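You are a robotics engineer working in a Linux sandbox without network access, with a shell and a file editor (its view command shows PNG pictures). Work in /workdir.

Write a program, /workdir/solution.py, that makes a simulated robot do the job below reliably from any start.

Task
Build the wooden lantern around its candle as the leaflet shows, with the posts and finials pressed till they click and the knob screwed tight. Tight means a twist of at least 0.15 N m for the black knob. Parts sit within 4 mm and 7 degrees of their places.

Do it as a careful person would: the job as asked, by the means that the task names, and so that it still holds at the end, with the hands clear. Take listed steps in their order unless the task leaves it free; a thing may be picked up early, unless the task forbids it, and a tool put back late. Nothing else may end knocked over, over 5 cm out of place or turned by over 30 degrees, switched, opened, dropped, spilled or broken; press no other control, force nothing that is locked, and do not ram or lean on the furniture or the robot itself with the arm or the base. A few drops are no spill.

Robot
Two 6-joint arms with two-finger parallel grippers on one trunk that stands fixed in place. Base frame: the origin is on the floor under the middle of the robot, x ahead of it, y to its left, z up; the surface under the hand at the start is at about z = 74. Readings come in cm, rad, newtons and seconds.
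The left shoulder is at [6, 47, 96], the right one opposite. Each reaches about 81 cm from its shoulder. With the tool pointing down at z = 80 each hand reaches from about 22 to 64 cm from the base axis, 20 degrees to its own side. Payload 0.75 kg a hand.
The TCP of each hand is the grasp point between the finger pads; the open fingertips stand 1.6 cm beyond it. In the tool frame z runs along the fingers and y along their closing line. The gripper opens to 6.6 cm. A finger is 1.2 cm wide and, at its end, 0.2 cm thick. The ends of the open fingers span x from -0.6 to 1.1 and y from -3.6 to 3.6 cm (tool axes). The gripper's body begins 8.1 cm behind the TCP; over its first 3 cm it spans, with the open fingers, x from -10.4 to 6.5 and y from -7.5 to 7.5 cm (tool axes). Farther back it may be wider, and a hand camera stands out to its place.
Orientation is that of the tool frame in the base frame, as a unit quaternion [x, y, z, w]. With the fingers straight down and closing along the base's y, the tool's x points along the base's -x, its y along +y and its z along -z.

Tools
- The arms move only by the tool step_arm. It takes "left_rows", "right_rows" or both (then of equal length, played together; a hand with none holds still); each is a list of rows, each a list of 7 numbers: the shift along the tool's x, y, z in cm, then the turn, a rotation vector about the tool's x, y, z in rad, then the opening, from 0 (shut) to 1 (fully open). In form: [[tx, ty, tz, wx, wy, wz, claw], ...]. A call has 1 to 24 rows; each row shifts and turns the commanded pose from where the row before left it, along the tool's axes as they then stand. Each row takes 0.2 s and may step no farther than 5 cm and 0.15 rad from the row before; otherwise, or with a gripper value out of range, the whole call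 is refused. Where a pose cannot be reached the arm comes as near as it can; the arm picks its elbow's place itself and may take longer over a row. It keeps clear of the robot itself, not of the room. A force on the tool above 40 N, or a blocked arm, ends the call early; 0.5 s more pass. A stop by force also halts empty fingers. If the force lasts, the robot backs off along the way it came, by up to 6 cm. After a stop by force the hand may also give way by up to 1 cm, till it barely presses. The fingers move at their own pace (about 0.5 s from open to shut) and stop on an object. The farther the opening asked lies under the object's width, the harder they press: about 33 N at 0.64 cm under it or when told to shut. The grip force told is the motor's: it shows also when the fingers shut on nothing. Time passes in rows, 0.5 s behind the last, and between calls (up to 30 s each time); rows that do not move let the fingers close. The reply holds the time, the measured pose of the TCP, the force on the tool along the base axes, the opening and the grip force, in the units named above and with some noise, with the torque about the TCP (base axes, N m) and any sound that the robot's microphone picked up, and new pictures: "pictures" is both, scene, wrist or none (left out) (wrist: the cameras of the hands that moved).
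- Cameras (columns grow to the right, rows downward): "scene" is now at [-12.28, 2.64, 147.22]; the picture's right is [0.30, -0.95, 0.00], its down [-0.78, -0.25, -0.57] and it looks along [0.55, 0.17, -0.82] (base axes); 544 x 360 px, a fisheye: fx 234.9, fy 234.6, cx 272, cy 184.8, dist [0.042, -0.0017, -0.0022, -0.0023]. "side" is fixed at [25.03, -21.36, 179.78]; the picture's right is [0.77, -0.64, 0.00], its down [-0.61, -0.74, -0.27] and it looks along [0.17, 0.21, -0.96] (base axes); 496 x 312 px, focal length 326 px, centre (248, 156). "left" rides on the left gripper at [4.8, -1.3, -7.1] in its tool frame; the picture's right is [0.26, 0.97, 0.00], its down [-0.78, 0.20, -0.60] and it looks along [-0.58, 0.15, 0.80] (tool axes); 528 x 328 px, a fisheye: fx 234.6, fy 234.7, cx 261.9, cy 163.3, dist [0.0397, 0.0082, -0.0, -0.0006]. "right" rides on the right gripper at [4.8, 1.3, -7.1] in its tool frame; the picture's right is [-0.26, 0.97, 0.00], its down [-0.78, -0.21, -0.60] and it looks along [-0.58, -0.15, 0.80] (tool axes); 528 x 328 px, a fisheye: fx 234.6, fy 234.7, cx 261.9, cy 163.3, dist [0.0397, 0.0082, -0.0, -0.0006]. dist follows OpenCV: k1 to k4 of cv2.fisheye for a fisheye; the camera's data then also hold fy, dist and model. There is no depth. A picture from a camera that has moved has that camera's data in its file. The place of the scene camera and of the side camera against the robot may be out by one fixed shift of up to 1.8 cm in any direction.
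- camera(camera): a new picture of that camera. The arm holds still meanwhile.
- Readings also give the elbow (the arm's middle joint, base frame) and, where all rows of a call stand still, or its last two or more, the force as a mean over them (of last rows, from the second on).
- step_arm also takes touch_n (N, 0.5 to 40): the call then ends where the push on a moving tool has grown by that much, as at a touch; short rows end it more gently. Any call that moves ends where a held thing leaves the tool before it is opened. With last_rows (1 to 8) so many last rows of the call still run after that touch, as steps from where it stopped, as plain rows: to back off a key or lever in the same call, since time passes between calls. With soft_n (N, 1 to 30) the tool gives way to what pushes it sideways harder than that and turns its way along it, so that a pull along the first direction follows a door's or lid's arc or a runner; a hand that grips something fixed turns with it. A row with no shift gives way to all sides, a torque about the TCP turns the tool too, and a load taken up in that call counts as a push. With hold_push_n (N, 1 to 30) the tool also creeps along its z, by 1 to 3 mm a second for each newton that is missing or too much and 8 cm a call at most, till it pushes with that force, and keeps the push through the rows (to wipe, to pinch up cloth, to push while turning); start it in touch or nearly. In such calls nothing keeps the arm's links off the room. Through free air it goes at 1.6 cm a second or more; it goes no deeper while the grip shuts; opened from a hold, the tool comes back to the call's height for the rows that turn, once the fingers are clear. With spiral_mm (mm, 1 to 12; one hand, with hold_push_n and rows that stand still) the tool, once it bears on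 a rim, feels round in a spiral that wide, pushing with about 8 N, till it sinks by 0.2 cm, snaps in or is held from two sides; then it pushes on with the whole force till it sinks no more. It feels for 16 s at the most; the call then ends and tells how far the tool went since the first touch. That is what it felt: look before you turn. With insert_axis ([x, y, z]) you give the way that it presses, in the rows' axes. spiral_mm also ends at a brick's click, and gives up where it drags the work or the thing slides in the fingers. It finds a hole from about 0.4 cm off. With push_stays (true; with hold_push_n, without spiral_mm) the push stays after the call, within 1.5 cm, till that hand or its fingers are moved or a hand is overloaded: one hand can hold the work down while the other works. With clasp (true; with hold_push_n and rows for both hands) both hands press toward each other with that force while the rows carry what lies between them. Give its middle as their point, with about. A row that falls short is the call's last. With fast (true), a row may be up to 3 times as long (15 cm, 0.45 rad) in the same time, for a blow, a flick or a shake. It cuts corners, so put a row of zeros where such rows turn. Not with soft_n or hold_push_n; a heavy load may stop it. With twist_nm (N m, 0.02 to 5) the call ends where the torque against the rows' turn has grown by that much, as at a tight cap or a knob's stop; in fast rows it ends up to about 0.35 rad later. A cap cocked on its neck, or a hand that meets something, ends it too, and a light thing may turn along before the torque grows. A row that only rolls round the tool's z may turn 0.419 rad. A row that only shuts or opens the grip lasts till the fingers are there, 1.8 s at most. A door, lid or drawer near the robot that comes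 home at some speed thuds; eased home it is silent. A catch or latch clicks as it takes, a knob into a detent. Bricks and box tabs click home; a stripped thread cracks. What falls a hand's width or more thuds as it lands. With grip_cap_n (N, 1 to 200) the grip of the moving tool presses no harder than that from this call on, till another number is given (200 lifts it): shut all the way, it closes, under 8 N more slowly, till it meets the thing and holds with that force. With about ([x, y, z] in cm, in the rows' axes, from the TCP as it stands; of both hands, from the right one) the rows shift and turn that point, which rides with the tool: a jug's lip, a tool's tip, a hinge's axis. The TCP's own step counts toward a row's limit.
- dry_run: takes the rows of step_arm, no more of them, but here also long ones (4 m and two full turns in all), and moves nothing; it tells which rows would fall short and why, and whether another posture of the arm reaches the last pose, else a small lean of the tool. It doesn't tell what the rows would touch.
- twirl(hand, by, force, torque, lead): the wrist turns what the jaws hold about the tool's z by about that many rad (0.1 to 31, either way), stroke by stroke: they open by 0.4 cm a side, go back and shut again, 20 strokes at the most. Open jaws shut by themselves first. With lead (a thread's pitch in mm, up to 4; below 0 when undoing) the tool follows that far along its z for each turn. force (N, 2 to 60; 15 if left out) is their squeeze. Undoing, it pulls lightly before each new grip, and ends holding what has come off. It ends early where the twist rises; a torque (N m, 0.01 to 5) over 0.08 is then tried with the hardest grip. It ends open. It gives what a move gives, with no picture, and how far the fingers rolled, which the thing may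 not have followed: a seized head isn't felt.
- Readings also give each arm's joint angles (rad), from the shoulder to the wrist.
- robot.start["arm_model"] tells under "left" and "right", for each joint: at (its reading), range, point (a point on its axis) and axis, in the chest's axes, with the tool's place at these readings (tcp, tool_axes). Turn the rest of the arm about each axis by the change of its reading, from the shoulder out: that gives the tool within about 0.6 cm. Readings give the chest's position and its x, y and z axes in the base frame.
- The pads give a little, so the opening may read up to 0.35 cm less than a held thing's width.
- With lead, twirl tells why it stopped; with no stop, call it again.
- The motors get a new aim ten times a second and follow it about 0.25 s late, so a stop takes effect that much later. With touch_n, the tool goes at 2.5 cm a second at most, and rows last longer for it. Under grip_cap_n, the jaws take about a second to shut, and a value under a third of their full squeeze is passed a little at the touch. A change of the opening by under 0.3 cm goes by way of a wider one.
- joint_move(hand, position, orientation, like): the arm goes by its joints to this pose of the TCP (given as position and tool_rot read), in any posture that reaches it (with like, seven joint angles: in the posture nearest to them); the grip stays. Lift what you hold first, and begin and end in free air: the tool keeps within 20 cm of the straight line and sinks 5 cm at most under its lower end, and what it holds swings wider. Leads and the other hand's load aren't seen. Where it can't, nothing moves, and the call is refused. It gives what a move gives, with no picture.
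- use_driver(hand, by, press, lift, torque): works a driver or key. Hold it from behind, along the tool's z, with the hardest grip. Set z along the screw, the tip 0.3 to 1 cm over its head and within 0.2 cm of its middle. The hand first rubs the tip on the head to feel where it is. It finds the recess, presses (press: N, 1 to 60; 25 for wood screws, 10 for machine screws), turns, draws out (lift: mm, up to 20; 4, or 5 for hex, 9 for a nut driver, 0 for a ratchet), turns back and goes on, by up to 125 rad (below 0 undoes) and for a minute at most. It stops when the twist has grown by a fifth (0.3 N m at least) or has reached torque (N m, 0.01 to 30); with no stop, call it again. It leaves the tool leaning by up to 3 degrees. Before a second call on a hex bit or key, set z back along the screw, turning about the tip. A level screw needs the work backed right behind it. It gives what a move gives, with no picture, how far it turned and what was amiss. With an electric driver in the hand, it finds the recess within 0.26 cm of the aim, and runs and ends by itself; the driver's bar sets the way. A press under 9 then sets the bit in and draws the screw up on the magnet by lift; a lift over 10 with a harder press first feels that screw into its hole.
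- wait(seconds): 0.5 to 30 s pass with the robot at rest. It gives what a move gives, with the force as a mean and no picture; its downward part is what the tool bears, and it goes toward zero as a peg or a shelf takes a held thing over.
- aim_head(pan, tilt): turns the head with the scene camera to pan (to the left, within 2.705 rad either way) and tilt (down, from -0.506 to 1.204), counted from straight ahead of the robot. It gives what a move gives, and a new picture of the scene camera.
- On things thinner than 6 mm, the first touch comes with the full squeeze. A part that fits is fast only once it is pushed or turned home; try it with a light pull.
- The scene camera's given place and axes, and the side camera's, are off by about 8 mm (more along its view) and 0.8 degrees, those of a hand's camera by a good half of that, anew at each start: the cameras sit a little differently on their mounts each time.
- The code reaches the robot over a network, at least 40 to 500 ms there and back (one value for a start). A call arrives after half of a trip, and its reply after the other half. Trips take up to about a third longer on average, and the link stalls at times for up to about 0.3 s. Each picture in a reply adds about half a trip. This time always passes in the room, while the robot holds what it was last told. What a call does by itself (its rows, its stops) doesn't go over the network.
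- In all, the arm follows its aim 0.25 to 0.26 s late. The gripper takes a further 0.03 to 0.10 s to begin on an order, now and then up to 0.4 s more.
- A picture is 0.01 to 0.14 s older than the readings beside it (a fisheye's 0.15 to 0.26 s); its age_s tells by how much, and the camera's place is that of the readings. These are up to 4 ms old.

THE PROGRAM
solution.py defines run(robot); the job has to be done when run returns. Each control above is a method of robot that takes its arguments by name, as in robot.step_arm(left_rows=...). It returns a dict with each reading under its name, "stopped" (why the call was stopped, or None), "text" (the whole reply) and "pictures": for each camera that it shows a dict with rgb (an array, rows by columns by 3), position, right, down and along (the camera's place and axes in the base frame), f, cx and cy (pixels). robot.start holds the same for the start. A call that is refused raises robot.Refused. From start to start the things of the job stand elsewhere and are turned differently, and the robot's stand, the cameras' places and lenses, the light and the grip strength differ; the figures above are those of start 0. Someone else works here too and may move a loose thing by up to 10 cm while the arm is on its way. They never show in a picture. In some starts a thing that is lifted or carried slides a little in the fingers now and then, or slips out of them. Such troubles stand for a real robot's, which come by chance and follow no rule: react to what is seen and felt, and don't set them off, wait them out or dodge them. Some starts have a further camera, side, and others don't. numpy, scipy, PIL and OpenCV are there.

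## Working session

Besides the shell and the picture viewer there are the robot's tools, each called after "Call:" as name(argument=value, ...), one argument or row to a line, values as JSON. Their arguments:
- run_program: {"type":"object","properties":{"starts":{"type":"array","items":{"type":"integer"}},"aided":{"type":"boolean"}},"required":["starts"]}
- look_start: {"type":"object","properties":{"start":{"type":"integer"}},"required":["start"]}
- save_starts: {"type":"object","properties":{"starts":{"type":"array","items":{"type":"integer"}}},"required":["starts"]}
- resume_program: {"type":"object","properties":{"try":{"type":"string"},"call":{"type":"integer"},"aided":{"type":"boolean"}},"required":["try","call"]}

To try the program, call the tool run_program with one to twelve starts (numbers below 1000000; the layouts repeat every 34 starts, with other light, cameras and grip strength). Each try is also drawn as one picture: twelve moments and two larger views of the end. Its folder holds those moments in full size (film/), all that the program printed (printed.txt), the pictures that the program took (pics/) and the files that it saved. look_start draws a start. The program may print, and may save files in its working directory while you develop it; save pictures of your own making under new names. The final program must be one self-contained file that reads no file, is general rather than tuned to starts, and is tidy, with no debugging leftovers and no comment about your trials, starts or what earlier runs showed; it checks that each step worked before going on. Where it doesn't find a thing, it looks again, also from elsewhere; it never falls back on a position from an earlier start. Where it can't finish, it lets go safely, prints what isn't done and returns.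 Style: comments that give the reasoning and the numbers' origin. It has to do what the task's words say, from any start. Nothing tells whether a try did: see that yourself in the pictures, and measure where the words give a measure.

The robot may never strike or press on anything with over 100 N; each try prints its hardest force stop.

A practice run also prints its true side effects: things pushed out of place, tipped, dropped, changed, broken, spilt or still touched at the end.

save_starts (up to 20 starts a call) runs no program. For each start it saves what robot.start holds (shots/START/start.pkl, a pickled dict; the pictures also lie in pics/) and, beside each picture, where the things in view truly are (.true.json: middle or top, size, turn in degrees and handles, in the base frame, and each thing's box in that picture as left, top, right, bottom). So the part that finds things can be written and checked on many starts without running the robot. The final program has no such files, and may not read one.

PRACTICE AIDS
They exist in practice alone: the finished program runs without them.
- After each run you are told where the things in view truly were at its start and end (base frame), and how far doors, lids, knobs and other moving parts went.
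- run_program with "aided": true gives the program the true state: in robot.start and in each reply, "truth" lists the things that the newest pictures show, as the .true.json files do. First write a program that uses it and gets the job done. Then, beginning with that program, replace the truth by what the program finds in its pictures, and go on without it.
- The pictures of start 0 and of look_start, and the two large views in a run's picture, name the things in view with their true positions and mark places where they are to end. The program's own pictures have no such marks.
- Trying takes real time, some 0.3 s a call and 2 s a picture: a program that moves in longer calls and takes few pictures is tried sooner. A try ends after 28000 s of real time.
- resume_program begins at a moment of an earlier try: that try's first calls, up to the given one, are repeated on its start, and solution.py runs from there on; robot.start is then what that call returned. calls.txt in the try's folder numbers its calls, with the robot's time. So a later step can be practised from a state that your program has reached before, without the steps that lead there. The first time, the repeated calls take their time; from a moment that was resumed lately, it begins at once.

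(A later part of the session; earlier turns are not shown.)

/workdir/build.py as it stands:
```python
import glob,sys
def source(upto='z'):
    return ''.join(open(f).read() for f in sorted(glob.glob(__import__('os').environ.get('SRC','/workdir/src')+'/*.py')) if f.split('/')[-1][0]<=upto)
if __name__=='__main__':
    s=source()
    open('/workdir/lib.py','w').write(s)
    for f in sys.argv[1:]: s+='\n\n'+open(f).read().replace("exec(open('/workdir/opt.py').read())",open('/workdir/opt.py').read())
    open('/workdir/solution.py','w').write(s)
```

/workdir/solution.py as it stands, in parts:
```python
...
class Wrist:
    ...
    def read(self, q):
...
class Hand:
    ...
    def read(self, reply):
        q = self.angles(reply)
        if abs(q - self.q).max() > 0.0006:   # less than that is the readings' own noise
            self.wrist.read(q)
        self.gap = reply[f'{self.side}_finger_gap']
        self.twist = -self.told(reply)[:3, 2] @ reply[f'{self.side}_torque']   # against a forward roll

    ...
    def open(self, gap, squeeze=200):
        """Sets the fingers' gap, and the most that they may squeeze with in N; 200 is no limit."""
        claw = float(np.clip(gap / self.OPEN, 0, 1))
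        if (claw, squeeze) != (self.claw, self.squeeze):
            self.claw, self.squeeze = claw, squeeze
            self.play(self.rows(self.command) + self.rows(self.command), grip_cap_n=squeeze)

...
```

```bash
cd /workdir; cat src/i_job.py
```

```text
# ---------------------------------------------------------------- building

class Fitter:
    """Takes single parts and puts them in their seats."""
    TWIST = 0.18   # N m as the motors read it: the task's 0.15, and 0.03 for the last joint's own friction
    PITCH = 0.125   # of the screw
    FREE_TURN = 32   # rad; the knob's thread is some 0.8 cm or 40 rad long

    def __init__(self, bench):
        self.bench, self.world = bench, bench.world
        self.errand = None   # the plan at work, and where its part was taken

    def watch(self, plan):
        """Brings the other hand to where it sees the seat and is out of the way."""
        hand, bench, shape, seat = plan.hand, self.bench, plan.part.shape, plan.seat
        watcher, put, top = bench.other(hand), plan.goal @ plan.hold, seat.gates[0]
        poses = [shifted(put, height * UP) for height in (0, top + 1, top + 5)]
        poses += [T @ pose(-back * UP) for T in (put, plan.grasp()) for back in (0, 9)]
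        poses += [put @ spin for spin in turns(8) if seat.screwed]
        solids = [hand.solids(hand.posture(T)) for T in poses]
        keep_off = sum(solids, hand.solids() + [(shape, shifted(plan.goal, height * UP)) for height in (0, top + 3)])
        if seat.owner is not None:
            # The part's lower end and all round it, seen across the view of the hand's own camera.
            points = carry(plan.goal, [*box_corners((top + 0.7) * UP, np.array([*shape.half[:2] - 0.2, 0.6])),
                                       *box_corners(top * UP, np.array([*shape.half[:2] + 0.7, 2.5]))])
            screens = solids[1][::2] + [(finger_bodies(GRIPS[seat.kind][2]), shifted(put, top * UP))]
            screens += [(part.shape, part.pose()) for part in self.world.things if part.under(bench.base)]
            with contextlib.suppress(Trouble):   # the hand's own camera can do without it
                return bench.travel(watcher, bench.viewpoint(watcher, points, 0.55, keep_off, screens, along=put[:3, 1]))
        if Router(watcher, Room(keep_off), watcher.balls()).gap(watcher.q) < 4:
            bench.park(watcher)

    def expect(self, hand, part):
        """Makes sure that a part is still there; one that is in the lantern can only have moved with that."""
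        thing = self.bench.base if part.under(self.bench.base) else part
        picture = self.bench.look(hand)
        share, worth = picture.shows(thing)
        if share < 0.35 and worth > 8:
            raise Missing(thing)
        return picture

    def stand_off(self, plan):
        """Brings the hand as far behind its grasp as reach and room allow: the camera then has the best view."""
        hand, bench, away = plan.hand, self.bench, back_off(plan.part.kind)
        room, best = Room(bench.placed([plan.part]) + bench.other(hand).solids()), None
        for back in np.linspace(away, 11, 5):
            T = plan.grasp() @ pose(-back * UP)
            if not np.isfinite(strain(hand.posture(T))) or room.gap(T, bulk(hand.OPEN)) < 0.7:
                break
            best = T
        if best is None:
            best = plan.grasp() @ pose(-away * UP)
            hand.open(plan.openings[0])
        bench.travel(hand, hand.joints(best))

    def approach(self, plan):
        """Brings the open fingers round the part, looking on the way: someone may have moved it."""
        hand, part = plan.hand, plan.part
        self.stand_off(plan)
        part.loosen(self.bench.finder.doubt(part.kind, 0.1 if part.parent else 0.2))
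        pictures = [self.expect(hand, part)]
        hand.open(hand.OPEN if plan.lean[1, 2] else plan.openings[0])
        hand.move(plan.grasp() @ pose(-(back_off(part.kind) - 1) * UP), step=1.6, tries=1)
        pictures.append(self.expect(hand, part))
        if part.kind == 'finial' and part.parent is None and self.bench.finder.tumbled(part, pictures):
            raise Trouble('the finial lies on its side' if lies(part.pose()) else 'the finial stands after all')
        for tries in range(4):
            hand.move(plan.grasp(), step=0.8, tries=1)
            self.bench.look(hand)
            miss = (inverse(plan.grasp()) @ hand.pose())[:3, 3]
            if (abs(miss) < [0.15, 0.15, 0.12]).all() or tries > 1 and miss[2] > -0.3 * tries:
                return
            if miss[2] < -0.7:   # a finger has landed on something beside the part
                hand.move(plan.grasp() @ pose((miss[2] - 0.7) * UP), tries=1)
                hand.open(opening(part.kind, cramped=True))
        raise Trouble(f'the fingers do not get round the {part.kind}')

    def take(self, plan):
        hand, part = plan.hand, plan.part
        self.approach(plan)
        self.bench.heard.clear()
        if part.kind in ('finial', 'knob', 'bead'):   # fingers that strike a rounded part can squeeze it upwards
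            hand.open(0, squeeze=6)
        hand.open(0)
        before = inverse(hand.pose()) @ part.pose() @ plan.lean
        if not hand.grips(part):
            print(f'The fingers closed to {hand.gap} cm on the {part.kind}.')
            raise Missing(part)
        # The pads centre the part between them and turn it flat against them.
        grip = carry(before, GRIPS[part.kind][0] * UP)
        square = turn(cross(before[:3, :3] @ plan.hold[:3, 1], np.array([0.0, 1, 0])))
        part.put(pose(grip * [1, 0, 1], square) @ pose(-grip) @ before, np.zeros(6), hand.fingers)
        part.loosen([0.06, 0.03, 0.06, 0.006, 0.015, 0.01], about=grip)
        hand.held = part

    def lift(self, hand, seat):
        """Raises the held part straight up, till it is clear of the seat if it is in that."""
        part = hand.held
        depth = max(seat.gates[0] - seat.height(part), 0) if seat.owner is not None and seat.aside(part) < 2 else 0
        clear = shifted(hand.pose(), max(depth + headroom(part.kind) + 0.2, 2.5) * UP)
        hand.follow(hand.line(clear, 0.5, needed=0.7), free=False)
        self.bench.look(hand)

    def jolt(self, hand):
        """A touch may have moved the part in the fingers, or the base on the table."""
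        along = 0.02 if hand.held.kind == 'post' else 0.06   # a post's height is felt, and pictures would only blur it
        hand.held.loosen([0.04, 0.02, along, 0.008, 0.02, 0.008], about=TIP / 2)
        self.bench.base.loosen(spread(0.15, 0.002, 0.0002, 0.015))

    def check(self, hand, seat, touched=False):
        """Looks at the part and its seat from both hands."""
        bench = self.bench
        if touched:
            self.jolt(hand)
        shares, worths = np.transpose([bench.look(either).shows(bench.base) for either in (hand, bench.other(hand))])
        if seat.owner.kind != 'rack' and worths.max() > 30 and shares[worths > 30].max() < 0.3:
            raise Missing(bench.base)

    def snapped(self, seat):
        return seat.clicks and self.bench.clicked()

    def feel(self, hand, seat):
        """Finds how far a post has slid in the fingers, by a touch beside its hole; its long edges do not show that.

        Friction alone can hold the arm up by 0.5 cm, so a touch that comes early must be a firm one.
        """
        part, gate = hand.held, seat.gates[0]
        beside = 0.55 * unit((seat.pose() - seat.owner.pose())[:3, 3] * [1, 1, 0])
        hand.hover(shifted(seat.over(part, gate + 1.7), beside) @ inverse(part.local()), 0)
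        for _ in range(5):
            held_up = hand.sink(0.7, 0.25)
            if held_up > (0.3 if seat.height(part) < gate + 0.4 else 0.8):
                break
        slid = seat.height(part) - gate - 0.1   # by that much the hand trails when it touches
        hand.sink(-held_up - 0.6, 0.4)
        if abs(slid) > 0.25:
            part.nominal = shifted(part.nominal, -slid * hand.pose()[2, :3])
        self.jolt(hand)

    def enter(self, hand, seat, gate):
        """Brings the part's lower end through the gate, the height at which it can catch.

        The fits leave about as much room as the arm's scatter, and a part that is dragged over a
        rim only swings in the fingers. So it is aimed in free air and tried with a light touch,
        till it goes in. Where it lands on the rim tells how to aim the next time.
        """
        part, touched, blocked, aim, chance = hand.held, False, 0, np.zeros(6), np.random.default_rng(0)
        depth = 0.5 if part.kind == 'panel' else min(0.35, gate)   # the posts' grooves are flared for 0.2 cm
        for tries in range(30):
            free = hand.hover(nudged(seat.over(part, gate + (0.2 if tries else 0.3)), aim) @ inverse(part.local()), tries)
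            blocked += not free
            if self.snapped(seat):
                return
            if blocked > 2:
                break
            if free and seat.aside(part, aim) > 0.15 and tries % 3 < 2 and not touched:
                continue
            if not free and part.kind == 'post':
                self.feel(hand, seat)
            elif not free:
                part.loosen([0.2, 0.02, 0.3, 0.008, 0.04, 0.008], about=TIP / 2)
            self.check(hand, seat, touched or not free)
            touched = free and seat.aside(part, aim) < min(0.08 + 0.01 * tries, 0.2)
            if touched:
                held_up = hand.sink(seat.height(part) - gate + depth - (hand.pose() - hand.pose(hand.meant))[2, 3], 0.15)
                if held_up > 0.3 * depth and part.kind == 'panel':   # shaken, it slides down the flare
                    held_up = hand.wiggle(0.18)
                if held_up > 0.3 * depth:
                    self.check(hand, seat, touched)
                if seat.height(part) < gate - 0.5 * depth or self.snapped(seat) or seat.screwed and seat.aside(part) < 0.12:
                    return
                # A part that catches though it looks right is seen wrongly by a little; the aim then roams.
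                roam = chance.normal(0, min(0.008 * tries, 0.07), 6) * [1, 1, 0, 0, 0, 0.1]
                aim = np.clip(0.85 * aim - 0.5 * seat.miss(part) + roam, -0.15, 0.15)
        raise Trouble(f'the {part.kind} does not go in')

    def lower(self, hand, seat, height):
        """Goes down to this height over the seat in short steps; tells whether nothing held the part up.

        A sound between two calls is lost, so the arm comes fully to rest where a click is due.
        """
        for step in itertools.chain((0.7, 1.0), itertools.repeat(1.5)):
            left = seat.height(hand.held) - height - (hand.pose() - hand.pose(hand.meant))[2, 3]
            if hand.sink(np.clip(left, 0.01, step), 0.3, 5 if seat.clicks else 1) > 0.65:
                return False
            if left < step or self.snapped(seat):
                return True

    def insert(self, hand, seat, short):
        """Brings the held part down into the seat, all but the last short bit.

        Once it is well past the last place where it could catch, its own weight would do the rest.
        """
        part = hand.held
        gates = [gate for gate in seat.gates if gate < seat.height(part) + 0.2]
        for _ in range(6):
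            if gates:
                self.enter(hand, seat, gates.pop(0))
            clear = self.snapped(seat) or self.lower(hand, seat, gates[0] + 0.3 if gates else -0.45 if seat.clicks else short - 0.2)
            pressed = seat.clicks and seat.height(part) < seat.slack
            if self.snapped(seat) or pressed and self.click(hand):
                return
            self.check(hand, seat, touched=True)
            height = seat.height(part)
            if height < short + seat.slack and pressed == seat.clicks:
                return
            gates = [gate for gate in seat.gates if gate < height + 0.5]
            if not clear and not (gates and gates[0] > height - 0.3):
                gates.insert(0, height)
        raise Trouble(f'the {part.kind} sticks')

    def click(self, hand):
        """Presses ever harder till the click is heard. The fingers slide along a part from about 24 N."""
        for force in (4, 9, 15):
            if not self.bench.clicked():
                hand.press(force)
        return self.bench.clicked()

    def screw(self, plan):
        """Turns the knob down its thread and tight.

        A stroke moves the last joint alone, so that the lantern is not dragged about; a tilted tool
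        takes short strokes. Fingers that slip round the knob walk off it, so it is turned in one
        go only while it is surely far from the thread's end.
        """
        hand, knob, seat = plan.hand, plan.part, plan.seat
        free, height = 0, seat.height(knob)
        if not seat.has(knob):
            self.enter(hand, seat, seat.gates[0])
            free, height = self.FREE_TURN, seat.gates[0]
            while seat.height(knob) > height + 0.02 and hand.sink(0.25, 0.25) < 0.8:
                pass   # friction alone can hold the arm up, and the thread only takes a knob that rests on it
        first, last = np.clip(hand.q[5], -1.7, 1.7) + np.array([-0.9, 0.9]) if plan.grip.tilt else (-2.6, 2.6)
        axes = hand.pose(np.append(hand.joints(seat.over(knob, 0) @ plan.hold, hand.q)[:5], first))[:3, :3]
        hold = pose(GRIPS['knob'][0] * UP - axes @ ((TIP[2] - GRIPS['knob'][1]) * UP), axes)
        self.leave(plan, height)
        for stroke in range(int(80 / (last - first))):
            angle, tight = last - hand.q[5], False
            free -= angle
            gently = free < 0 or seat.height(knob) < 0.25
            if stroke:
                hand.open(0, squeeze=200 if gently else 12)
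                if not hand.grips(knob):
                    raise Trouble('the knob is not between the fingers')
            if stroke or gently:
                hand.sink(0.45 if gently else 0.27, 0.3)
            if gently:
                tight = self.tighten(hand, last)
            else:
                hand.roll(last, free=False)
            self.release(plan, 0 if tight else max(seat.height(knob) - self.PITCH * angle / (2 * np.pi), 0))
            if tight:
                return
            hand.roll(first)
            self.centre(plan, hold, stroke)
        raise Trouble('the knob does not get tight')

    def centre(self, plan, hold, stroke):
        """Brings the open fingers round the knob on its screw, to about a millimetre."""
        hand, knob, seat = plan.hand, plan.part, plan.seat
        for tries in range(4):
            hand.hover(shifted(hold, seat.over(knob, seat.height(knob))[:3, 3]), stroke + tries)
            if tries == 0:
                self.check(hand, seat)
            if norm((shifted(hold, knob.pose()[:3, 3]) - hand.pose())[:3, 3] * [1, 1, 0.4]) < 0.09 + 0.02 * tries:
                return

    def tighten(self, hand, last):
        """Turns the knob bit by bit up to the last joint's reading last; tells whether it has got tight.

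        The thread ends abruptly, and the full grip then slips at about 0.3 N m. A running thread
        reads up to 0.1 N m, and each reading scatters by 0.03, so four in a row are taken.
        """
        twists = []
        while hand.meant[5] < last + 0.3 * bool(twists) - 0.05 and len(twists) < 7:
            hand.roll(hand.meant[5] + 0.05 if twists else min(hand.meant[5] + 0.4, last), free=False)
            twists = twists + [hand.twist] if hand.twist > 0.12 else []
            if len(twists) > 3 and np.mean(twists[-4:]) > self.TWIST + 0.03 * (len(twists) < 7):
                return True
        return False

    def leave(self, plan, height):
        """From now on the part belongs to the seat's owner or to the table."""
        part, seat, bench = plan.part, plan.seat, self.bench
        plan.hand.held = None
        if seat.owner is None:
            part.put(nudged(seat.over(part, 0), seat.miss(part)), bench.finder.doubt(part.kind, 0.2))
        else:
            part.put(inverse(seat.frame()) @ seat.over(part, height), spread(0.04, 0.1, 0.006, 0.02), seat.owner)
            bench.base.loosen(spread(0.15, 0.002, 0.0002, 0.05 if seat.screwed else 0.015))

    def release(self, plan, height=0.0):
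        plan.hand.open(plan.openings[1])
        self.leave(plan, height)

    def withdraw(self, plan):
        hand = plan.hand
        hand.follow(hand.line(hand.pose() @ pose(-back_off(plan.part.kind) * UP), 1.0, needed=0.6))
        self.bench.open_wide(hand)

    def confirm(self, hand, part):
        """Makes sure that a part is where it was left."""
        hands = [hand, self.bench.other(hand)] if part.parent else [hand]
        for _ in range(2):
            sights = [self.bench.look(either).sights[part] for either in hands]
            if max(sight.share for sight in sights) > 0.45 or sum(sight.worth.sum() for sight in sights) < 8:
                return
            part.loosen(spread(0.3, 0.4 if part.parent else 0, 0.03, 0.1))
        raise Missing(part)

    def put(self, plan):
        """Brings the held part into the seat and leaves it there."""
        hand, part, seat, bench = plan.hand, plan.part, plan.seat, self.bench
        carried = not seat.has(part)
        if carried:
            over = shifted(plan.goal, (seat.gates[0] + headroom(part.kind)) * UP)
            bench.travel(hand, hand.joints(over @ inverse(part.local())))
            part.loosen([0.1, 0.02, 0.1, 0.004, 0.03, 0.006], about=TIP / 2)
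        if seat.owner is None:
            bench.look(hand)
            hand.move(seat.over(part, 0.6) @ inverse(part.local()), step=0.6, tries=2)
            self.lower(hand, seat, -0.2)
        else:
            self.check(hand, seat)
            if carried and part.kind == 'post':
                self.feel(hand, seat)
            if seat.screwed:
                self.screw(plan)
            else:
                self.insert(hand, seat, plan.grip.short)
            if carried and part.kind == 'post' and seat.clicks and not bench.clicked():
                raise Trouble('the post stays silent, and would fall if it stood beside its hole')
        self.release(plan)
        self.withdraw(plan)
        if carried and not self.snapped(seat):
            self.confirm(hand, part)

    def begin(self, plan):
        """Takes the part; returns the place that it is taken from."""
        part = plan.part
        self.watch(plan)
        racked = part.parent is not None and part.parent.kind == 'rack'
        origin = Seat(part.kind, part.parent, part.local(), [TENON]) if racked else Seat(part.kind, None, part.pose())
        self.errand = plan, plan.seat if plan.seat.has(part) else origin
        self.take(plan)
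        return self.errand[1]

    def transfer(self, plan):
        origin = self.begin(plan)
        if origin is not plan.seat:
            self.lift(plan.hand, origin)
        self.put(plan)
        self.errand = None

    def slide(self, plan, poses):
        """Slides the base along the poses. Its peg is too short to carry it safely, so it is only just lifted."""
        hand = plan.hand
        self.begin(plan)
        path = [hand.q]
        for T in poses:
            path += hand.line(shifted(T, 0.3 * UP) @ inverse(plan.part.local()), 1.0, path[-1], slow=False)
        hand.follow(path[1:], free=False)
        self.lower(hand, plan.seat, -0.1)
        self.release(plan)
        self.withdraw(plan)
        self.confirm(hand, plan.part)
        self.errand = None

    def put_back(self, plan, origin):
        self.lift(plan.hand, origin if origin.aside(plan.part) < 2 else plan.seat)
        plan.hand.reckon()
        plan.seat, plan.goal = origin, origin.pose()
        plan.openings = plan.openings[:1] * 2
        self.put(plan)

    def set_down(self, plan, origin):
        """Lets go where the hand is, once the part rests on something.

        A part that has slipped out over its seat or its slot has most likely dropped into that.
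        """
        hand, part = plan.hand, plan.part
        if hand.gap > 0.2 and not self.snapped(plan.seat) and part.kind != 'base':
            with contextlib.suppress(Trouble):
                while hand.sink(0.6, 0.3) < 0.45:
                    pass
        below = part.pose()[:3, 3] * [1, 1, 0]
        floor = Seat(part.kind, None, pose(below + (TABLE if part.kind == 'base' else self.bench.finder.floor_at(below)) * UP))
        plan.seat = next((seat for seat in (plan.seat, origin) if seat.owner is not None and seat.aside(part) < 0.7), floor)
        self.release(plan, np.clip(plan.seat.height(part), 0, plan.seat.gates[0]) * plan.seat.screwed)

    def recover(self, patient):
        """After a trouble, leaves the hand open and in free air. With patience, what it holds goes back to where it was."""
        plan, origin = self.errand
        hand, part = plan.hand, plan.part
        held, home = hand.held is part, self.snapped(plan.seat)
        if held and patient and hand.grips(part) and not (home or part.kind == 'base' or origin is plan.seat):
            self.put_back(plan, origin)
            self.errand = None
            return
        if held:
            self.set_down(plan, origin)
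        hand.open(max(plan.openings[0], hand.gap))
        if norm(hand.pose()[:3, 3] - part.middle()) < part.shape.radius + 4:
            with contextlib.suppress(Trouble):
                self.withdraw(plan)
        hand.reckon()
        self.errand = None
        if held and not home:
            self.confirm(hand, part)


class Builder:
    """Does the leaflet's steps in their order."""
    TRIES = 6

    def __init__(self, robot):
        self.bench = Bench(robot)
        self.world, self.planner, self.fitter = self.bench.world, Planner(self.bench), Fitter(self.bench)
        self.todo = ['survey', 'base'] + ORDER
        self.fitted, self.site = [], None
        self.astray, self.doubted = [], []   # things that are not where they were thought to be, and those that once were not
        self.clues = {}   # for a kind that is missing, the place to look at first

    def loose(self, *kinds):
        return [thing for thing in self.world.of(*kinds) if thing not in self.fitted]

    def unknown(self):
        return [kind for kind in dict.fromkeys(LOOSE) for _ in range(self.todo.count(kind) - len(self.loose(kind)))]

    def catch_up(self):
        """Looks for all that has gone astray, so that nothing unknown lies in the way of the next move."""
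        bench = self.bench
        while self.astray:
            thing = self.astray[0]
            if thing.kind == 'base':
                bench.find_again(thing)
            elif thing.kind in LOOSE:
                self.world.things.remove(thing)
                self.look_round(thing.kind, thing.middle())
                if thing.parent is not None and thing not in self.doubted and thing.kind in self.unknown():
                    self.world.things.append(thing)   # the fingers will tell if it is in its seat
            elif thing.parent is None or thing in self.doubted:
                self.world.things.remove(thing)
            elif not thing.under(bench.base):   # it may have moved with its rack's tray
                bench.find_again(thing.parent.parent)
            self.doubted.append(self.astray.pop(0))
        while self.clues:
            self.look_round(*self.clues.popitem())

    def look_round(self, kind, place):
        self.bench.search(self.unknown(), np.array([*place[:2], TABLE + 1]), [], 6, [kind])

    def seek(self, kind):
        """Makes sure that the parts of a kind that are still needed are known; at least one must be."""
        self.bench.search(self.unknown(), None, [], 4 if self.loose(kind) else 10, [kind])
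        if kind in LOOSE and not self.loose(kind):
            # It may have been moved to a place that was well seen at first, or been taken for another part of its colour.
            self.bench.surveyed = 0
            for part in self.loose(*(other for other in LOOSE if Finder.LOOKS[other][0] == Finder.LOOKS[kind][0])):
                self.world.things.remove(part)
                self.clues[part.kind] = part.middle()
            self.catch_up()
        if not self.loose(kind):
            raise Trouble(f'the {kind} is not to be found')

    def pairs(self, kind, base, roof=None):
        """The loose parts of a kind, each with a free seat.

        Racks are emptied from the front and seats are filled from the back: nothing then blocks reach or view.
        """
        side = SHOULDER['right' if kind == 'finial' else 'left']
        seats = [seat for seat in seats_for(kind, base, roof) if not any(seat.has(part) for part in self.fitted if part.kind == kind)]
        begun = [(part, seat) for part in self.loose(kind) for seat in seats if seat.has(part)]
        parts = sorted(self.loose(kind), key=lambda part: (lies(part.pose()), norm(part.pose()[:3, 3] - SHOULDER['left'])))
        return begun or list(zip(parts, sorted(seats, key=lambda seat: -norm(seat.pose()[:3, 3] - side))))

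    def carry_out(self, plan):
        if plan.part.kind == 'roof':   # it may have hidden something
            self.clues.update({kind: plan.part.middle() for kind in self.unknown()})
        self.fitter.transfer(plan)

    def make_room(self, part, seat, taken):
        """Sets a part aside if it lies on ground that is taken, or will be hard to bring to its seat when its turn comes."""
        before, base = set(ORDER[:ORDER.index(part.kind)]), Seat('base', None, self.site)
        lantern = [(SHAPES[kind], seat.pose()) for kind in sorted(before) for seat in seats_for(kind, base)] + [(SHAPES['base'], self.site)]
        for _ in range(3):
            plan = self.planner.plan(part, seat, self.bench.placed([part, *self.world.of('base', *before)]) + lantern, taken)
            if plan is None:
                return
            self.carry_out(plan)

    def clear(self, way):
        """Makes the end of the base's way the site, and room for both."""
        self.site = way[-1]
        site, taken, cleared = Seat('base', None, self.site), Room([(SHAPES['base'], T) for T in way]), []
        while pairs := [pair for kind in dict.fromkeys(LOOSE) for pair in self.pairs(kind, site) if pair[0] not in cleared]:
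            # Tall things go first, and what lies in the way before what only has to change hands.
            part, seat = min(pairs, key=lambda pair: (self.planner.clear_of(pair[0].kind, pair[0].pose(), taken), -pair[0].shape.height))
            self.make_room(part, seat, taken)
            self.catch_up()
            cleared.append(part)

    def move_base(self):
        base = self.bench.base
        self.clear(self.planner.slide(base.pose(), self.planner.site(base)))
        for _ in range(3):
            if apart(base.pose(), self.site) < 2:
                return
            way = self.planner.slide(base.pose(), self.site)
            plan = self.planner.plan(base, Seat('base', None, self.site), via=[(0, T) for T in way[2:-2]])
            self.fitter.slide(plan, way[:1 + np.argmin([apart(T, plan.goal) for T in way])])
        raise Trouble('the base does not come along')

    def add(self, kind):
        if not self.fitted and apart(self.bench.base.pose(), self.site) > 3:
            self.move_base()
        elif norm((self.bench.base.pose() - self.site)[:3, 3]) > 2:   # with its peg covered, it stays where it has got to
            self.clear([self.bench.base.pose()])
        self.seek(kind)
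        part, seat = self.pairs(kind, self.bench.base, next((part for part in self.fitted if part.kind == 'roof'), None))[0]
        again = seat.has(part)
        for _ in range(0 if again and self.fitter.snapped(seat) else 4):
            plan = self.planner.plan(part, seat)
            self.carry_out(plan)
            if plan.seat is seat:
                break
        if seat.height(part) > seat.slack or seat.aside(part) > 0.4:   # the task's 4 mm
            raise Trouble(f'the {kind} is not quite in its place')
        # A part that is down and stays silent when it is pressed a second time has clicked unheard.
        if seat.clicks and not self.bench.clicked() and not (again and not self.bench.heard):
            raise Trouble(f'the {kind} has not clicked')
        self.bench.heard.clear()
        part.put(inverse(seat.frame()) @ seat.over(part, 0), spread(0.04, 0.01, 0.004, 0.02), seat.owner)
        self.fitted.append(part)

    def step(self, name):
        self.catch_up()
        if name == 'survey':
            self.bench.survey()
        elif name == 'base':
            self.move_base()
        else:
            self.add(name)

    def attempt(self, action, *arguments):
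        """Tells whether the action went through; if not, prints why."""
        try:
            action(*arguments)
            return True
        except (Trouble, np.linalg.LinAlgError) as trouble:
            print(f'Trouble: {trouble}')
            if isinstance(trouble, Missing) and trouble.thing not in self.astray:
                self.astray.append(trouble.thing)
            return False

    def build(self):
        failures = 0
        while self.todo and failures < self.TRIES:
            failures += 1
            if self.attempt(self.step, self.todo[0]):
                self.todo, failures = self.todo[1:], 0
            for patient in (True, True, False, False):
                if self.fitter.errand:
                    self.attempt(self.fitter.recover, patient)
        for hand in self.bench.hands.values():
            self.attempt(self.bench.park, hand)
        print('Not done: ' + ', '.join(self.todo) if self.todo else 'The lantern is built.')


def run(robot):
    Builder(robot).build()
```

```bash
cd /workdir; sed -n 1,60p src/a_geometry.py; python build.py; cat > /tmp/unused.py <<'E'
import ast,re,collections
s=open('/workdir/solution.py').read()
t=ast.parse(s)
words=collections.Counter()
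for n in ast.walk(t):
    if isinstance(n,ast.Name) and isinstance(n.ctx,ast.Load): words[n.id]+=1
    if isinstance(n,ast.Attribute) and isinstance(n.ctx,ast.Load): words[n.attr]+=1
for n in ast.walk(t):
    if isinstance(n,(ast.FunctionDef,ast.ClassDef)) and not words[n.name] and not n.name.startswith('__'): print('def',n.name,n.lineno)
    if isinstance(n,(ast.Import,ast.ImportFrom)):
        for a in n.names:
            if not words[(a.asname or a.name).split('.')[0]]: print('import',a.name)
    if isinstance(n,ast.Name) and isinstance(n.ctx,ast.Store) and not words[n.id] and n.id!='_': print('var',n.id,n.lineno)
    if isinstance(n,ast.Attribute) and isinstance(n.ctx,ast.Store) and not words[n.attr]: print('attr',n.attr,n.lineno)
# per-function unused locals/args
for f in ast.walk(t):
    if isinstance(f,ast.FunctionDef):
        loads={n.id for n in ast.walk(f) if isinstance(n,ast.Name) and isinstance(n.ctx,ast.Load)}
        st={n.id for n in ast.walk(f) if isinstance(n,ast.Name) and isinstance(n.ctx,ast.Store)}|{a.arg for a in f.args.args}
        u=st-loads-{'_','self','cls'}
        if u: print('local',f.name,f.lineno,u)
print(max(len(l) for l in s.splitlines()))
E
python /tmp/unused.py; cat harness.py
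```

```text
"""Builds the wooden lantern with two soft arms and their hand cameras.

Lengths are in cm and angles in rad, in the robot's base frame; a pose is a 4 x 4 matrix.
"""
import collections
import contextlib
import copy
import functools
import itertools
import re

import cv2
import numpy as np
from scipy.linalg import block_diag
from scipy.sparse.csgraph import dijkstra
from scipy.spatial.transform import Rotation

cv2.setNumThreads(1)

HANDS = ('left', 'right')
TABLE = 74.0                      # the task's height of the work surface
UP = np.array([0.0, 0.0, 1.0])
QUARTERS = [k * np.pi / 2 for k in range(4)]


class Trouble(Exception):
    """A step did not work; the caller may look again and repeat it."""


class Missing(Trouble):
    """A thing is not where it was thought to be."""

    def __init__(self, thing):
        super().__init__(f'the {thing.kind} is not where it was')
        self.thing = thing


# ---------------------------------------------------------------- poses

def turn(vector):
    return cv2.Rodrigues(np.asarray(vector, float))[0]


def turn_of(R):
    return Rotation.from_matrix(R).as_rotvec()


def about_y(angle):
    return turn([0, angle, 0])


def about_z(angle):
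    return turn([0, 0, angle])


def pose(place=(0, 0, 0), R=np.eye(3)):
    T = np.eye(4)
    T[:3, :3], T[:3, 3] = R, place
    return T

import collections
local under 745 {'frame'}
local gap 1145 {'T'}
148
# ================= development harness (not part of the final program)
import pickle, time, traceback, os, sys
np.set_printoptions(precision=2, suppress=True, linewidth=200, legacy='1.25')
OPT = {}
exec(open('/workdir/opt.py').read())
class Proxy:
    def __init__(s, robot, n=0):
        s.r, s.start, s.n, s.f, s.t = robot, robot.start, n, open('log.pkl', 'wb'), 0
        s.Refused = robot.Refused; s.keep('start', {}, robot.start)
    def keep(s, name, k, r):
        if name != 'camera' and time.time() - OPT.get('t0', time.time()) > 60 * (OPT.get('minutes', 999) + 6): raise SystemExit('time')
        r = dict(r); r['pictures'] = {c: {a: b for a, b in p.items() if a != 'rgb'} for c, p in r.get('pictures', {}).items()}
        ex = {h: (H.command.copy(), H.way.copy(), H.learnt.copy(), H.held and H.held.kind) for h, H in B[0].bench.hands.items()} if B else None
        pickle.dump((name, k, r, ex), s.f); s.f.flush()
    def __getattr__(s, name):
        def call(**k):
            r = getattr(s.r, name)(**k); s.n += 1; s.keep(name, k, r); s.t = r.get('time', s.t)
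            ex = [l for l in r['text'].split('\n') if l and not l.startswith(('time', 'left_', 'right_', 'chest', 'head pan')) and 'joints allow' not in l and 'stops so far' not in l]
            if ex and name != 'camera': log('   !', name, ex)
            return r
        return call
B, PX, LOGF, NPIC = [], [], [], [0]
def log(*a):
    print(f'[{PX[0].n} {PX[0].t:.0f}s]', *a, file=LOGF[0], flush=True)
class Pk(pickle.Pickler):
    def persistent_id(s, o):
        if isinstance(o, Proxy): return ('robot', 0)
        if isinstance(o, type) and globals().get(o.__name__) is o and o.__module__ == Builder.__module__: return ('class', o.__name__)
        if isinstance(o, Shape):
            for k, v in SHAPES.items():
                if v is o: return ('shape', k)
class Un(pickle.Unpickler):
    def persistent_load(s, p): return PX[0] if p[0] == 'robot' else globals()[p[1]] if p[0] == 'class' else SHAPES[p[1]]
def hook(cls, name, before=None, after=None):
    if not hasattr(cls, name): return
    old = getattr(cls, name)
    def new(*a, **k):
        if before: before(*a, **k)
        r = old(*a, **k)
        if after: after(r, *a, **k)
        return r
    setattr(cls, name, new)
def checkpoint(b, name, *a):
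    log('=====', name, 'cpu %.0f' % time.process_time(), 'min %.0f' % ((time.time() - OPT.get('t0', 0)) / 60))
    if name != 'end' and time.time() - OPT.get('t0', time.time()) > 60 * OPT.get('minutes', 999): raise SystemExit('time')
    if OPT.get('head') and len(b.todo) in OPT['head'] and b.todo[0] != 'survey': b.bench.look_with_head(); log('head')
    with open(f'cp{PX[0].n}.pkl', 'wb') as f: Pk(f).dump(b)
def ints(v): return ','.join('%d' % round(x) for x in v)
def miss(part):
    m = step_to(part.pose(), OPT['seat'].over(part, 0))
    return 'miss %s/%s' % (ints(m[:3] * 100), ints(m[3:] * 1000)) if norm(m[:2]) < 3 else ''
def looked(p, bench, hand, *a, **k):
    S = p.sights; NPIC[0] += 1; dots = []
    for s in S.values():
        if s.count and hasattr(s, 'spots'):
            g = s.hit & (abs(((s.found - s.spots) * s.across).sum(1)) < 1.1) if hasattr(s, 'found') and len(s.found) == len(s.spots) else np.zeros(s.count, bool)
            dots.append(np.c_[s.spots, g].astype(np.float32))
    pickle.dump((PX[0].n, hand.side, np.vstack(dots) if dots else np.zeros((0, 3)), np.packbits(p.free)), DOTS); DOTS.flush()
    held = [h.held for h in bench.hands.values() if h.held]; f = OPT.get('focus')
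    t = lambda x: '%s %.2f/%d' % (x.kind[:4], S[x].share, S[x].worth.sum())
    s = ''
    if held and OPT.get('seat'):
        s = miss(held[0])
        s += ' in %s' % ints((bench.world.x[held[0].unknowns] * [100, 100, 100, 1000, 1000, 1000])[[0, 2, 4]])
    elif f in S and OPT.get('plan') and hand is OPT['plan'].hand and f.parent is OPT['par']:
        s = 'off %s' % (inverse(OPT['plan'].grasp()) @ hand.pose())[:3, 3]
    log('look', hand.side[0], '%.2f' % agreement(S.values()), t(f) if f in S else '', s, *['LOW ' + t(x) for x in S if x is not f and x.kind not in ('tray','sticks','rack') and S[x].worth.sum() > 15 and S[x].share < .25 and hasattr(S[x], 'found')])
def transferring(b, plan):
    seat = plan.seat
    OPT.update(focus=plan.part, seat=seat, plan=plan, par=plan.part.parent); T = plan.goal @ plan.hold
    log('plan', plan.part.kind, plan.hand.side, 'cost %.1f' % OPT['cost'], 'tilt %.1f' % plan.grip.tilt, 'open %.1f' % plan.openings[0], 'lean %.2f' % plan.lean[1, 2], plan.part.pose()[:3, 3], '->', plan.goal[:3, 3], 'q', plan.hand.posture(plan.grasp())[1:], plan.hand.posture(T)[1:])
hook(Builder, "step", lambda b, *a: checkpoint(b, *a)); hook(Bench, 'look', None, looked); hook(Fitter, 'watch', transferring)
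hook(Fitter, 'confirm', None, lambda r, f, h, p: log('left', p.kind, miss(p)))
_T = Trouble.__init__
def _ti(s, *a): _T(s, *a); s.at = PX[0].n
_A = Builder.attempt
def _att(b, action, *a):
    def act(*a):
        try: action(*a)
        except Trouble as t:
            log(' X ', action.__name__, repr(t), '<', ' '.join(f.name for f in traceback.extract_tb(t.__traceback__)[1:] if f.name not in ('new', 'act'))); raise
    return _A(b, act, *a)
Builder.attempt = _att
hook(Hand, 'sink', None, lambda r, h, d, *a, **k: log('sink %.2f up %.2f' % (d, r), miss(h.held) if h.held else ''))
hook(Hand, 'hover', None, lambda r, h, T, n: log('hover' + '!' * (not r), n, miss(h.held), 'aim', ints((T @ h.held.local() - OPT['seat'].pose())[:2, 3] * 100)) if h.held else 0)
hook(World, 'trace', None, lambda r, w, p, t, s, *a: log('trace', t.kind, '%.2f' % r[0], ints((np.array(r[1]) - w.x[t.unknowns]) * [100, 100, 100, 1000, 1000, 1000])))
hook(Hand, 'wiggle', None, lambda r, h, *a: log('wiggle up %.2f' % r, miss(h.held)))
hook(Fitter, 'feel', lambda f, h, s: OPT.update(nom=h.held.nominal), lambda r, f, h, s: log('felt', (h.held.nominal - OPT['nom'])[:3, 3]))
hook(Bench, 'find_again', None, lambda r, b, t: log('again', t.kind, t.pose()[:3, 3], yaw_of(t.pose())))
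hook(Hand, 'press', None, lambda r, h, f, *a, **k: log('press', f, 'z %.2f' % h.pose()[2, 3], 'gap', h.gap))
hook(Hand, 'open', None, lambda r, h, g, squeeze=200: g == 0 and log('shut', h.gap, squeeze))
hook(Hand, 'roll', None, lambda r, h, a, free=True: log('roll %.2f twist %.2f lag %.0f' % (a, h.twist, 1000 * (h.command[5] - h.q[5])), 'base yaw %.3f' % yaw_of(B[0].bench.base.pose())))
hook(Fitter, 'centre', None, lambda r, f, p, hold, n: log('centred', n, 'height %.2f' % p.seat.height(p.part), 'off', (shifted(hold, p.part.pose()[:3, 3]) - p.hand.pose())[:3, 3]))
hook(Finder, 'find', None, lambda r, f, kinds, *a, **k: log('found', len(r), 'of', len(kinds), [(t.kind[:3], *t.pose()[:2, 3].round(1)) for t in r]))
hook(Planner, 'cheapest', None, lambda r, *a: OPT.update(cost=r[0]))
def run(robot):
    global DOTS
    LOGF.append(open('log.txt', 'w')); DOTS = open('dots.pkl', 'wb'); cp = OPT.get('resume')
    PX.append(Proxy(robot, int(cp.split('cp')[-1][:-4]) if cp else 0))
    B.append(Un(open(cp, 'rb')).load() if cp else Builder(PX[0])); b = B[0]
    if 'steps' in OPT: b.todo = b.todo[:OPT['steps']]
    if 'patch' in OPT: OPT['patch'](b)
    OPT['t0'] = time.time(); OPT['skipped'] = []
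    try:
        b.build()
        while OPT.get('skip') and len(b.todo) > 1 and b.todo[0] not in ('survey', 'base'):
            OPT['skipped'].append(b.todo.pop(0)); b.build()
    except BaseException as e:
        log(traceback.format_exc()); print('FAILED', b.todo[:1], repr(e))
    checkpoint(b, "end"); print('calls', PX[0].n, 'pics', NPIC[0], 'cpu %.0f' % time.process_time(), 'left', len(b.todo), 'skipped', OPT['skipped'])
```

```bash
cd /workdir; grep -n "Refused" solution.py; sed -n 740,750p solution.py; sed -n 1140,1150p solution.py; cat src/f_hand.py
```

```text
1267:        except self.robot.Refused as refusal:
        lever = np.zeros((6, len(self.world.x)))
        lever[:, self.errors] = np.hstack([joints, joints @ load, rigid(SHOULDER[self.side])[:, :5]])
        lever[:, self.rest] = rigid(T[:3, 3])
        return lever

    def under(self, frame):
        return False


class World:
    """A Kalman filter over the errors of arms and cameras and the poses of all things."""
    """Finds a way through the room for one hand, as straight runs of its joints."""

    def __init__(self, hand, room, balls):
        self.hand, self.room, self.balls = hand, room, balls

    def gap(self, q):
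        T, points, _ = linkage(self.hand.side, q)
        forearm = np.c_[np.linspace(points[2], points[3], 8), np.full(8, 4.0)]
        return min(self.room.gap(self.hand.pose(q), self.balls), self.room.gap(pose(), forearm))

    def length(self, q0, q1):


# ---------------------------------------------------------------- one arm

def camera_pose(data):
    U, _, V = np.linalg.svd(np.array([data['right'], data['down'], data['along']]).T)
    return pose(data['position'], U @ V)


class Hand:
    """Moves one arm, whose joints trail their commands by friction and sag.

    A joint only follows once its command leads it by a certain angle. That lead is added to each
    command, for the direction that the joint is to go in, and is learnt anew from each free move.
    """
    # The leads in rad, measured on these arms: the middle between both directions and half their
    # difference, each as a constant and as a share of the joint's load.
    SAG = np.array([[0, -4, -4, 0, -1, 1], [0, -9.5, -8, 0, 0, 0]]) / 1000
    PLAY = np.array([[2.1, 3.5, 2.5, 1.2, 2, 1.2], [0, 7.5, 5, 0, 0, 0]]) / 1000
    SCATTER = np.array([1.2, 2, 2.5, 3, 3.5, 3]) / 1000   # of a lead from move to move
    STIFFNESS = np.array([70, 265, 240, 70, 190, 20])   # N m a rad, measured by pressing
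    TICK = 0.00153   # the step of the joint readings
    OPEN = 6.6

    def __init__(self, robot, world, side, hands, heard):
        self.robot, self.side, self.hands, self.heard = robot, side, hands, heard
        start = robot.start
        self.wrist = Wrist(world, side, self.angles(start))
        mount = inverse(self.told(start)) @ camera_pose(start['pictures'][side])
        self.camera = Camera(world, mount, [0.35, 0.35, 0.5] + [0.006] * 3, self.wrist)   # the task's mounting error
        self.fingers = Thing(world, 'fingers', pose(), [0.08] * 3 + [0.002] * 3, self.wrist)
        self.claw, self.squeeze, self.held = 1.0, 200, None
        self.way, self.learnt = np.zeros(6), np.zeros((6, 2))   # for each joint: more sag, more play
        self.unsure = np.tile(np.diag([0.003, 0.002]) ** 2, (6, 1, 1))
        self.read(start)
        self.assume(self.q)
        self.window = Picture(start['pictures'][side], self.camera)
        self.hide(self.window)
        self.window.free = cv2.erode(self.window.free, np.ones((21, 21)))   # aims miss by some 10 px

    def told(self, reply):
        return pose(reply[f'{self.side}_position'], Rotation.from_quat(reply[f'{self.side}_tool_rot']).as_matrix())

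    def angles(self, reply):
        """The joint angles. They read in steps of 1.5 mrad; the tool's pose is told more finely and fills these in."""
        q = np.array(reply[f'{self.side}_joint angles'])[READINGS] * SIGNS[self.side]
        weights = 0.0005 / np.repeat([0.01, 0.0007], 3)
        slopes = np.vstack([jacobian(self.side, q) * weights[:, None], np.eye(6)])
        misses = np.pad(step_to(self.told(reply), linkage(self.side, q)[0]) * weights, (0, 6))
        return q + np.linalg.lstsq(slopes, misses, rcond=None)[0]

    @property
    def q(self):
        return self.wrist.q

    def read(self, reply):
        q = self.angles(reply)
        if abs(q - self.q).max() > 0.0006:   # less than that is the readings' own noise
            self.wrist.read(q)
        self.gap = reply[f'{self.side}_finger_gap']
        self.twist = -self.told(reply)[:3, 2] @ reply[f'{self.side}_torque']   # against a forward roll

    def call(self, tool, **arguments):
        try:
            reply = getattr(self.robot, tool)(**arguments)
        except self.robot.Refused as refusal:
            self.assume(self.q)
            raise Trouble(f'{tool} was refused: {refusal}') from None
        for hand in self.hands.values() if tool != 'camera' else ():
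            hand.read(reply)
        self.heard += [sound for line in re.findall('heard: (.*)', reply['text']) for sound in line.split(', ')]
        return reply

    def pose(self, q=None):
        """Where the fingers truly are, now or at the readings q."""
        return self.wrist.pose(q) @ self.fingers.local()

    def posture(self, T):
        """Roughly the readings at any number of poses; good enough to judge their strain."""
        errors = self.wrist.world.x[self.wrist.errors]
        return joints_for(self.side, pose(-errors[9:12]) @ T) - errors[:6]

    def joints(self, T, near=None):
        """The readings at which the fingers truly have the pose T, by Newton's method."""
        q = self.posture(T) if near is None else near
        for _ in range(6):
            miss = step_to(T, self.pose(q))
            if norm(miss * [1, 1, 1, 20, 20, 20]) < 0.005:
                break
            q = q + np.clip(np.linalg.solve(jacobian(self.side, q), miss), -0.3, 0.3)
        if norm(miss[:3]) > 0.1 or q[2] < CRANK + 0.2 or q[4] < 0.12 or (q < LOWEST).any() or (q > HIGHEST).any():
            raise Trouble(f'the {self.side} hand cannot reach there')
        return q

    def grips(self, part):
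        """Whether the shut fingers have the part between them; the task says that the pads give by up to 0.35 cm."""
        return max(GRIPS[part.kind][2] - 0.5, 0.2) < self.gap < GRIPS[part.kind][2] + 0.2

    def balls(self, gap=None):
        load = self.held and (self.held.shape, inverse(self.pose()) @ self.held.pose())
        return bulk(self.gap if gap is None else gap, load)

    def solids(self, q=None):
        """The hand and forearm as obstacles for the other hand."""
        _, points, axes = linkage(self.side, self.q if q is None else q)
        forearm = pose(points[2], np.c_[cross(axes[2], axes[3]), axes[2], axes[3]])
        return [(SHAPES['gripper'], self.pose(q)), (SHAPES['fingers'], self.pose(q)), (SHAPES['forearm'], forearm)]

    def lead(self, q, way):
        load = loads(self.side, q)
        return (self.SAG[0] + self.SAG[1] * load + self.learnt[:, 0]
                + way * (self.PLAY[0] + self.PLAY[1] * abs(load) + self.learnt[:, 1]))

    def learn(self, before, asked):
        """A small Kalman filter for each joint. One that has stuck shows only that it needs more than it got."""
        surprise = self.command - self.q - self.lead(self.q, self.way)
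        stuck = abs(self.q - before) < 0.5 * self.TICK
        self.unsure += np.diag([0.0006, 0.0002]) ** 2 * (1 + 10 * min(norm(self.q - before), 1))
        for k in np.flatnonzero(asked & ~(stuck & (surprise * self.way < 0))):
            lever = np.array([1, self.way[k]])
            gain = self.unsure[k] @ lever / (lever @ self.unsure[k] @ lever + self.SCATTER[k] ** 2)
            self.learnt[k] += gain * np.clip(surprise[k] + stuck[k] * self.way[k] * self.TICK, -0.01, 0.01)
            self.unsure[k] -= np.outer(gain, lever @ self.unsure[k])

    def rows(self, command):
        """The rows from the last command to this one, each within the tool's limits.

        The robot keeps steps to 0.01 cm and 0.01 degree; they are rounded here, or the remainders would add up.
        """
        count, rows = int(apart(self.aim, linkage(self.side, command)[0]) / 3.6) + 1, []
        for q in np.linspace(self.command, command, count + 1)[1:]:
            step = step_to(inverse(self.aim) @ linkage(self.side, q)[0], pose())
            shift, spin = step[:3].round(2), np.radians(np.degrees(step[3:]).round(2))
            self.aim = self.aim @ pose(shift, turn(spin))
            rows.append([*shift.tolist(), *spin.tolist(), self.claw])
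        self.command = command
        return rows

    def play(self, rows, **options):
        for k in range(0, len(rows), 24):
            reply = self.call('step_arm', **{f'{self.side}_rows': rows[k:k + 24]}, pictures='none', **options)
            if reply['stopped'] or 'out of reach' in reply['text']:
                self.assume(self.q)
                raise Trouble(f'the {self.side} arm was stopped: {reply["stopped"] or "out of reach"}')

    def follow(self, path, free=True, start=None, rest=1):
        """Takes the joints through the readings of the path, and rests for some rows. Only a free move teaches their leads."""
        rows, before, moved = [], self.q, np.zeros(6, bool)
        at = self.q if start is None else start
        for q in path:
            going = abs(q - at) > 0.5 * self.TICK
            self.way, at, moved = np.where(going, np.sign(q - at), self.way), np.where(going, q, at), moved | going
            rows += self.rows(np.where(moved, q + self.lead(q, self.way), self.command))
        self.meant = path[-1]
        self.play(rows + [row for _ in range(rest) for row in self.rows(self.command)])
        if free:
            self.learn(before, moved)

    def line(self, T, step, q=None, slow=True, needed=1.0):
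        """Readings along the straight line to T, from here or from the readings q, slowing down towards its end.

        Beyond the share of it that is needed, the line ends where the arm's reach does.
        """
        start, path, done = self.pose(q), [self.q if q is None else q], 0.0
        length = apart(start, T) + 1e-6
        while done < length:
            done = min(done + min(step, 0.12 + 0.5 * (length - done) if slow else step), length)
            try:
                path.append(self.joints(nudged(start, step_to(T, start) * done / length), path[-1]))
            except Trouble:
                if done <= needed * length:
                    raise
                break
        return path[1:]

    def move(self, T, step=1.0, within=0.3, tries=3):
        """Goes straight to T through free air, and makes good what is missing."""
        for _ in range(tries):
            self.follow(self.line(T, step))
            if apart(self.pose(), T) < within:
                return

    def open(self, gap, squeeze=200):
        """Sets the fingers' gap, and the most that they may squeeze with in N; 200 is no limit."""
        claw = float(np.clip(gap / self.OPEN, 0, 1))
        if (claw, squeeze) != (self.claw, self.squeeze):
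            self.claw, self.squeeze = claw, squeeze
            self.play(self.rows(self.command) + self.rows(self.command), grip_cap_n=squeeze)

    def roll(self, angle, free=True):
        """Takes the last joint alone to this reading."""
        self.follow(np.linspace(self.meant, [*self.meant[:5], angle], 3)[1:], free, self.meant)

    def hover(self, T, tries):
        """Comes down to T from just above it, with every joint wound up in the way that it takes downwards.

        That repeats to half a millimetre. The leads become the mean of what these tries have needed.
        Tells whether the way was free: in free air the hand ends at most half a centimetre high.
        """
        q = self.joints(T, self.q)
        down = -np.linalg.inv(jacobian(self.side, q))[:, 2]
        self.way = self.way if tries else np.where(down < 0, -1.0, 1.0)
        above = q - 0.5 * down - 0.005 * self.way
        back, forth = (above + self.lead(q, sign * self.way) for sign in (-1, 1))
        commands = [(self.command + back) / 2, back, back, (back + forth) / 2, *np.linspace(forth, forth + q - above, 5)]
        self.meant = q
        self.play([row for command in commands + commands[-1:] for row in self.rows(command)])
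        free = (self.pose() - T)[2, 3] < 0.55
        self.learnt[:, 0] += free * (q - self.q) / (min(tries, 2) + 1.2)
        return free

    def sink(self, depth, step, rest=1):
        """Goes on straight down from where the last move was meant to end; returns how far it is held up."""
        path = self.line(shifted(self.pose(self.meant), -depth * UP), step, self.meant, slow=False)
        self.follow(path, False, self.meant, rest)
        return self.pose()[2, 3] - self.pose(self.meant)[2, 3]

    def wiggle(self, radius):
        """Circles twice round where the last move was meant to end; returns how far the hand is still held up."""
        T = self.pose(self.meant)
        ring = [self.joints(shifted(T, radius * about_z(angle)[0]), self.meant) for angle in np.arange(6) * np.pi / 3]
        self.follow(2 * ring + [self.meant], False, self.meant)
        return (self.pose() - T)[2, 3]

    def press(self, force):
        """Presses down that much harder for a moment, by loading each joint with its share of the force."""
        before, more = self.command, -force * jacobian(self.side, self.q)[2] / 100 / self.STIFFNESS
        self.play([row for share in (0.3, 0.7, 1, 1, 1, 1, 1, 0.7, 0.3, 0, 0, 0) for row in self.rows(before + share * more)])

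    def assume(self, command):
        self.command, self.meant, self.aim = command, self.q, linkage(self.side, command)[0]

    def reckon(self):
        """Gives the arm a command that is known here: rows only tell it steps from its last one."""
        self.assume(self.q + self.lead(self.q, np.zeros(6)))
        self.call('joint_move', hand=self.side, position=self.aim[:3, 3].tolist(),
                  orientation=Rotation.from_matrix(self.aim[:3, :3]).as_quat().tolist(),
                  like=np.insert(self.command * SIGNS[self.side], 2, 0).tolist())

    def sees(self, poses, points):
        """Which of the points the camera would show beside the open fingers, from each of the hand's poses."""
        cameras = poses @ self.camera.local()
        spots = self.window.pixels(carry(self.window.T, (points - cameras[:, None, :3, 3]) @ cameras[:, :3, :3]))
        return self.window.has(self.window.free, spots)

    def hide(self, picture):
        """Leaves this hand and its forearm out of the picture."""
        own = picture.camera is self.camera
        for side in (-1, 1):
            corners = [carry(self.pose(), section) for section in finger_corners(self.gap, side)]
            for near, far in zip(corners, corners[1:]):
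                picture.blot(picture.free, np.vstack([near, far]), 3 if own else 1)
        for shape, T in [] if own else self.solids()[::2]:
            for block in shape.blocks:
                corners = carry(T, box_corners(*block))
                if (carry(inverse(picture.T), corners)[:, 2] > 1).all():
                    picture.blot(picture.free, corners, 2)
```

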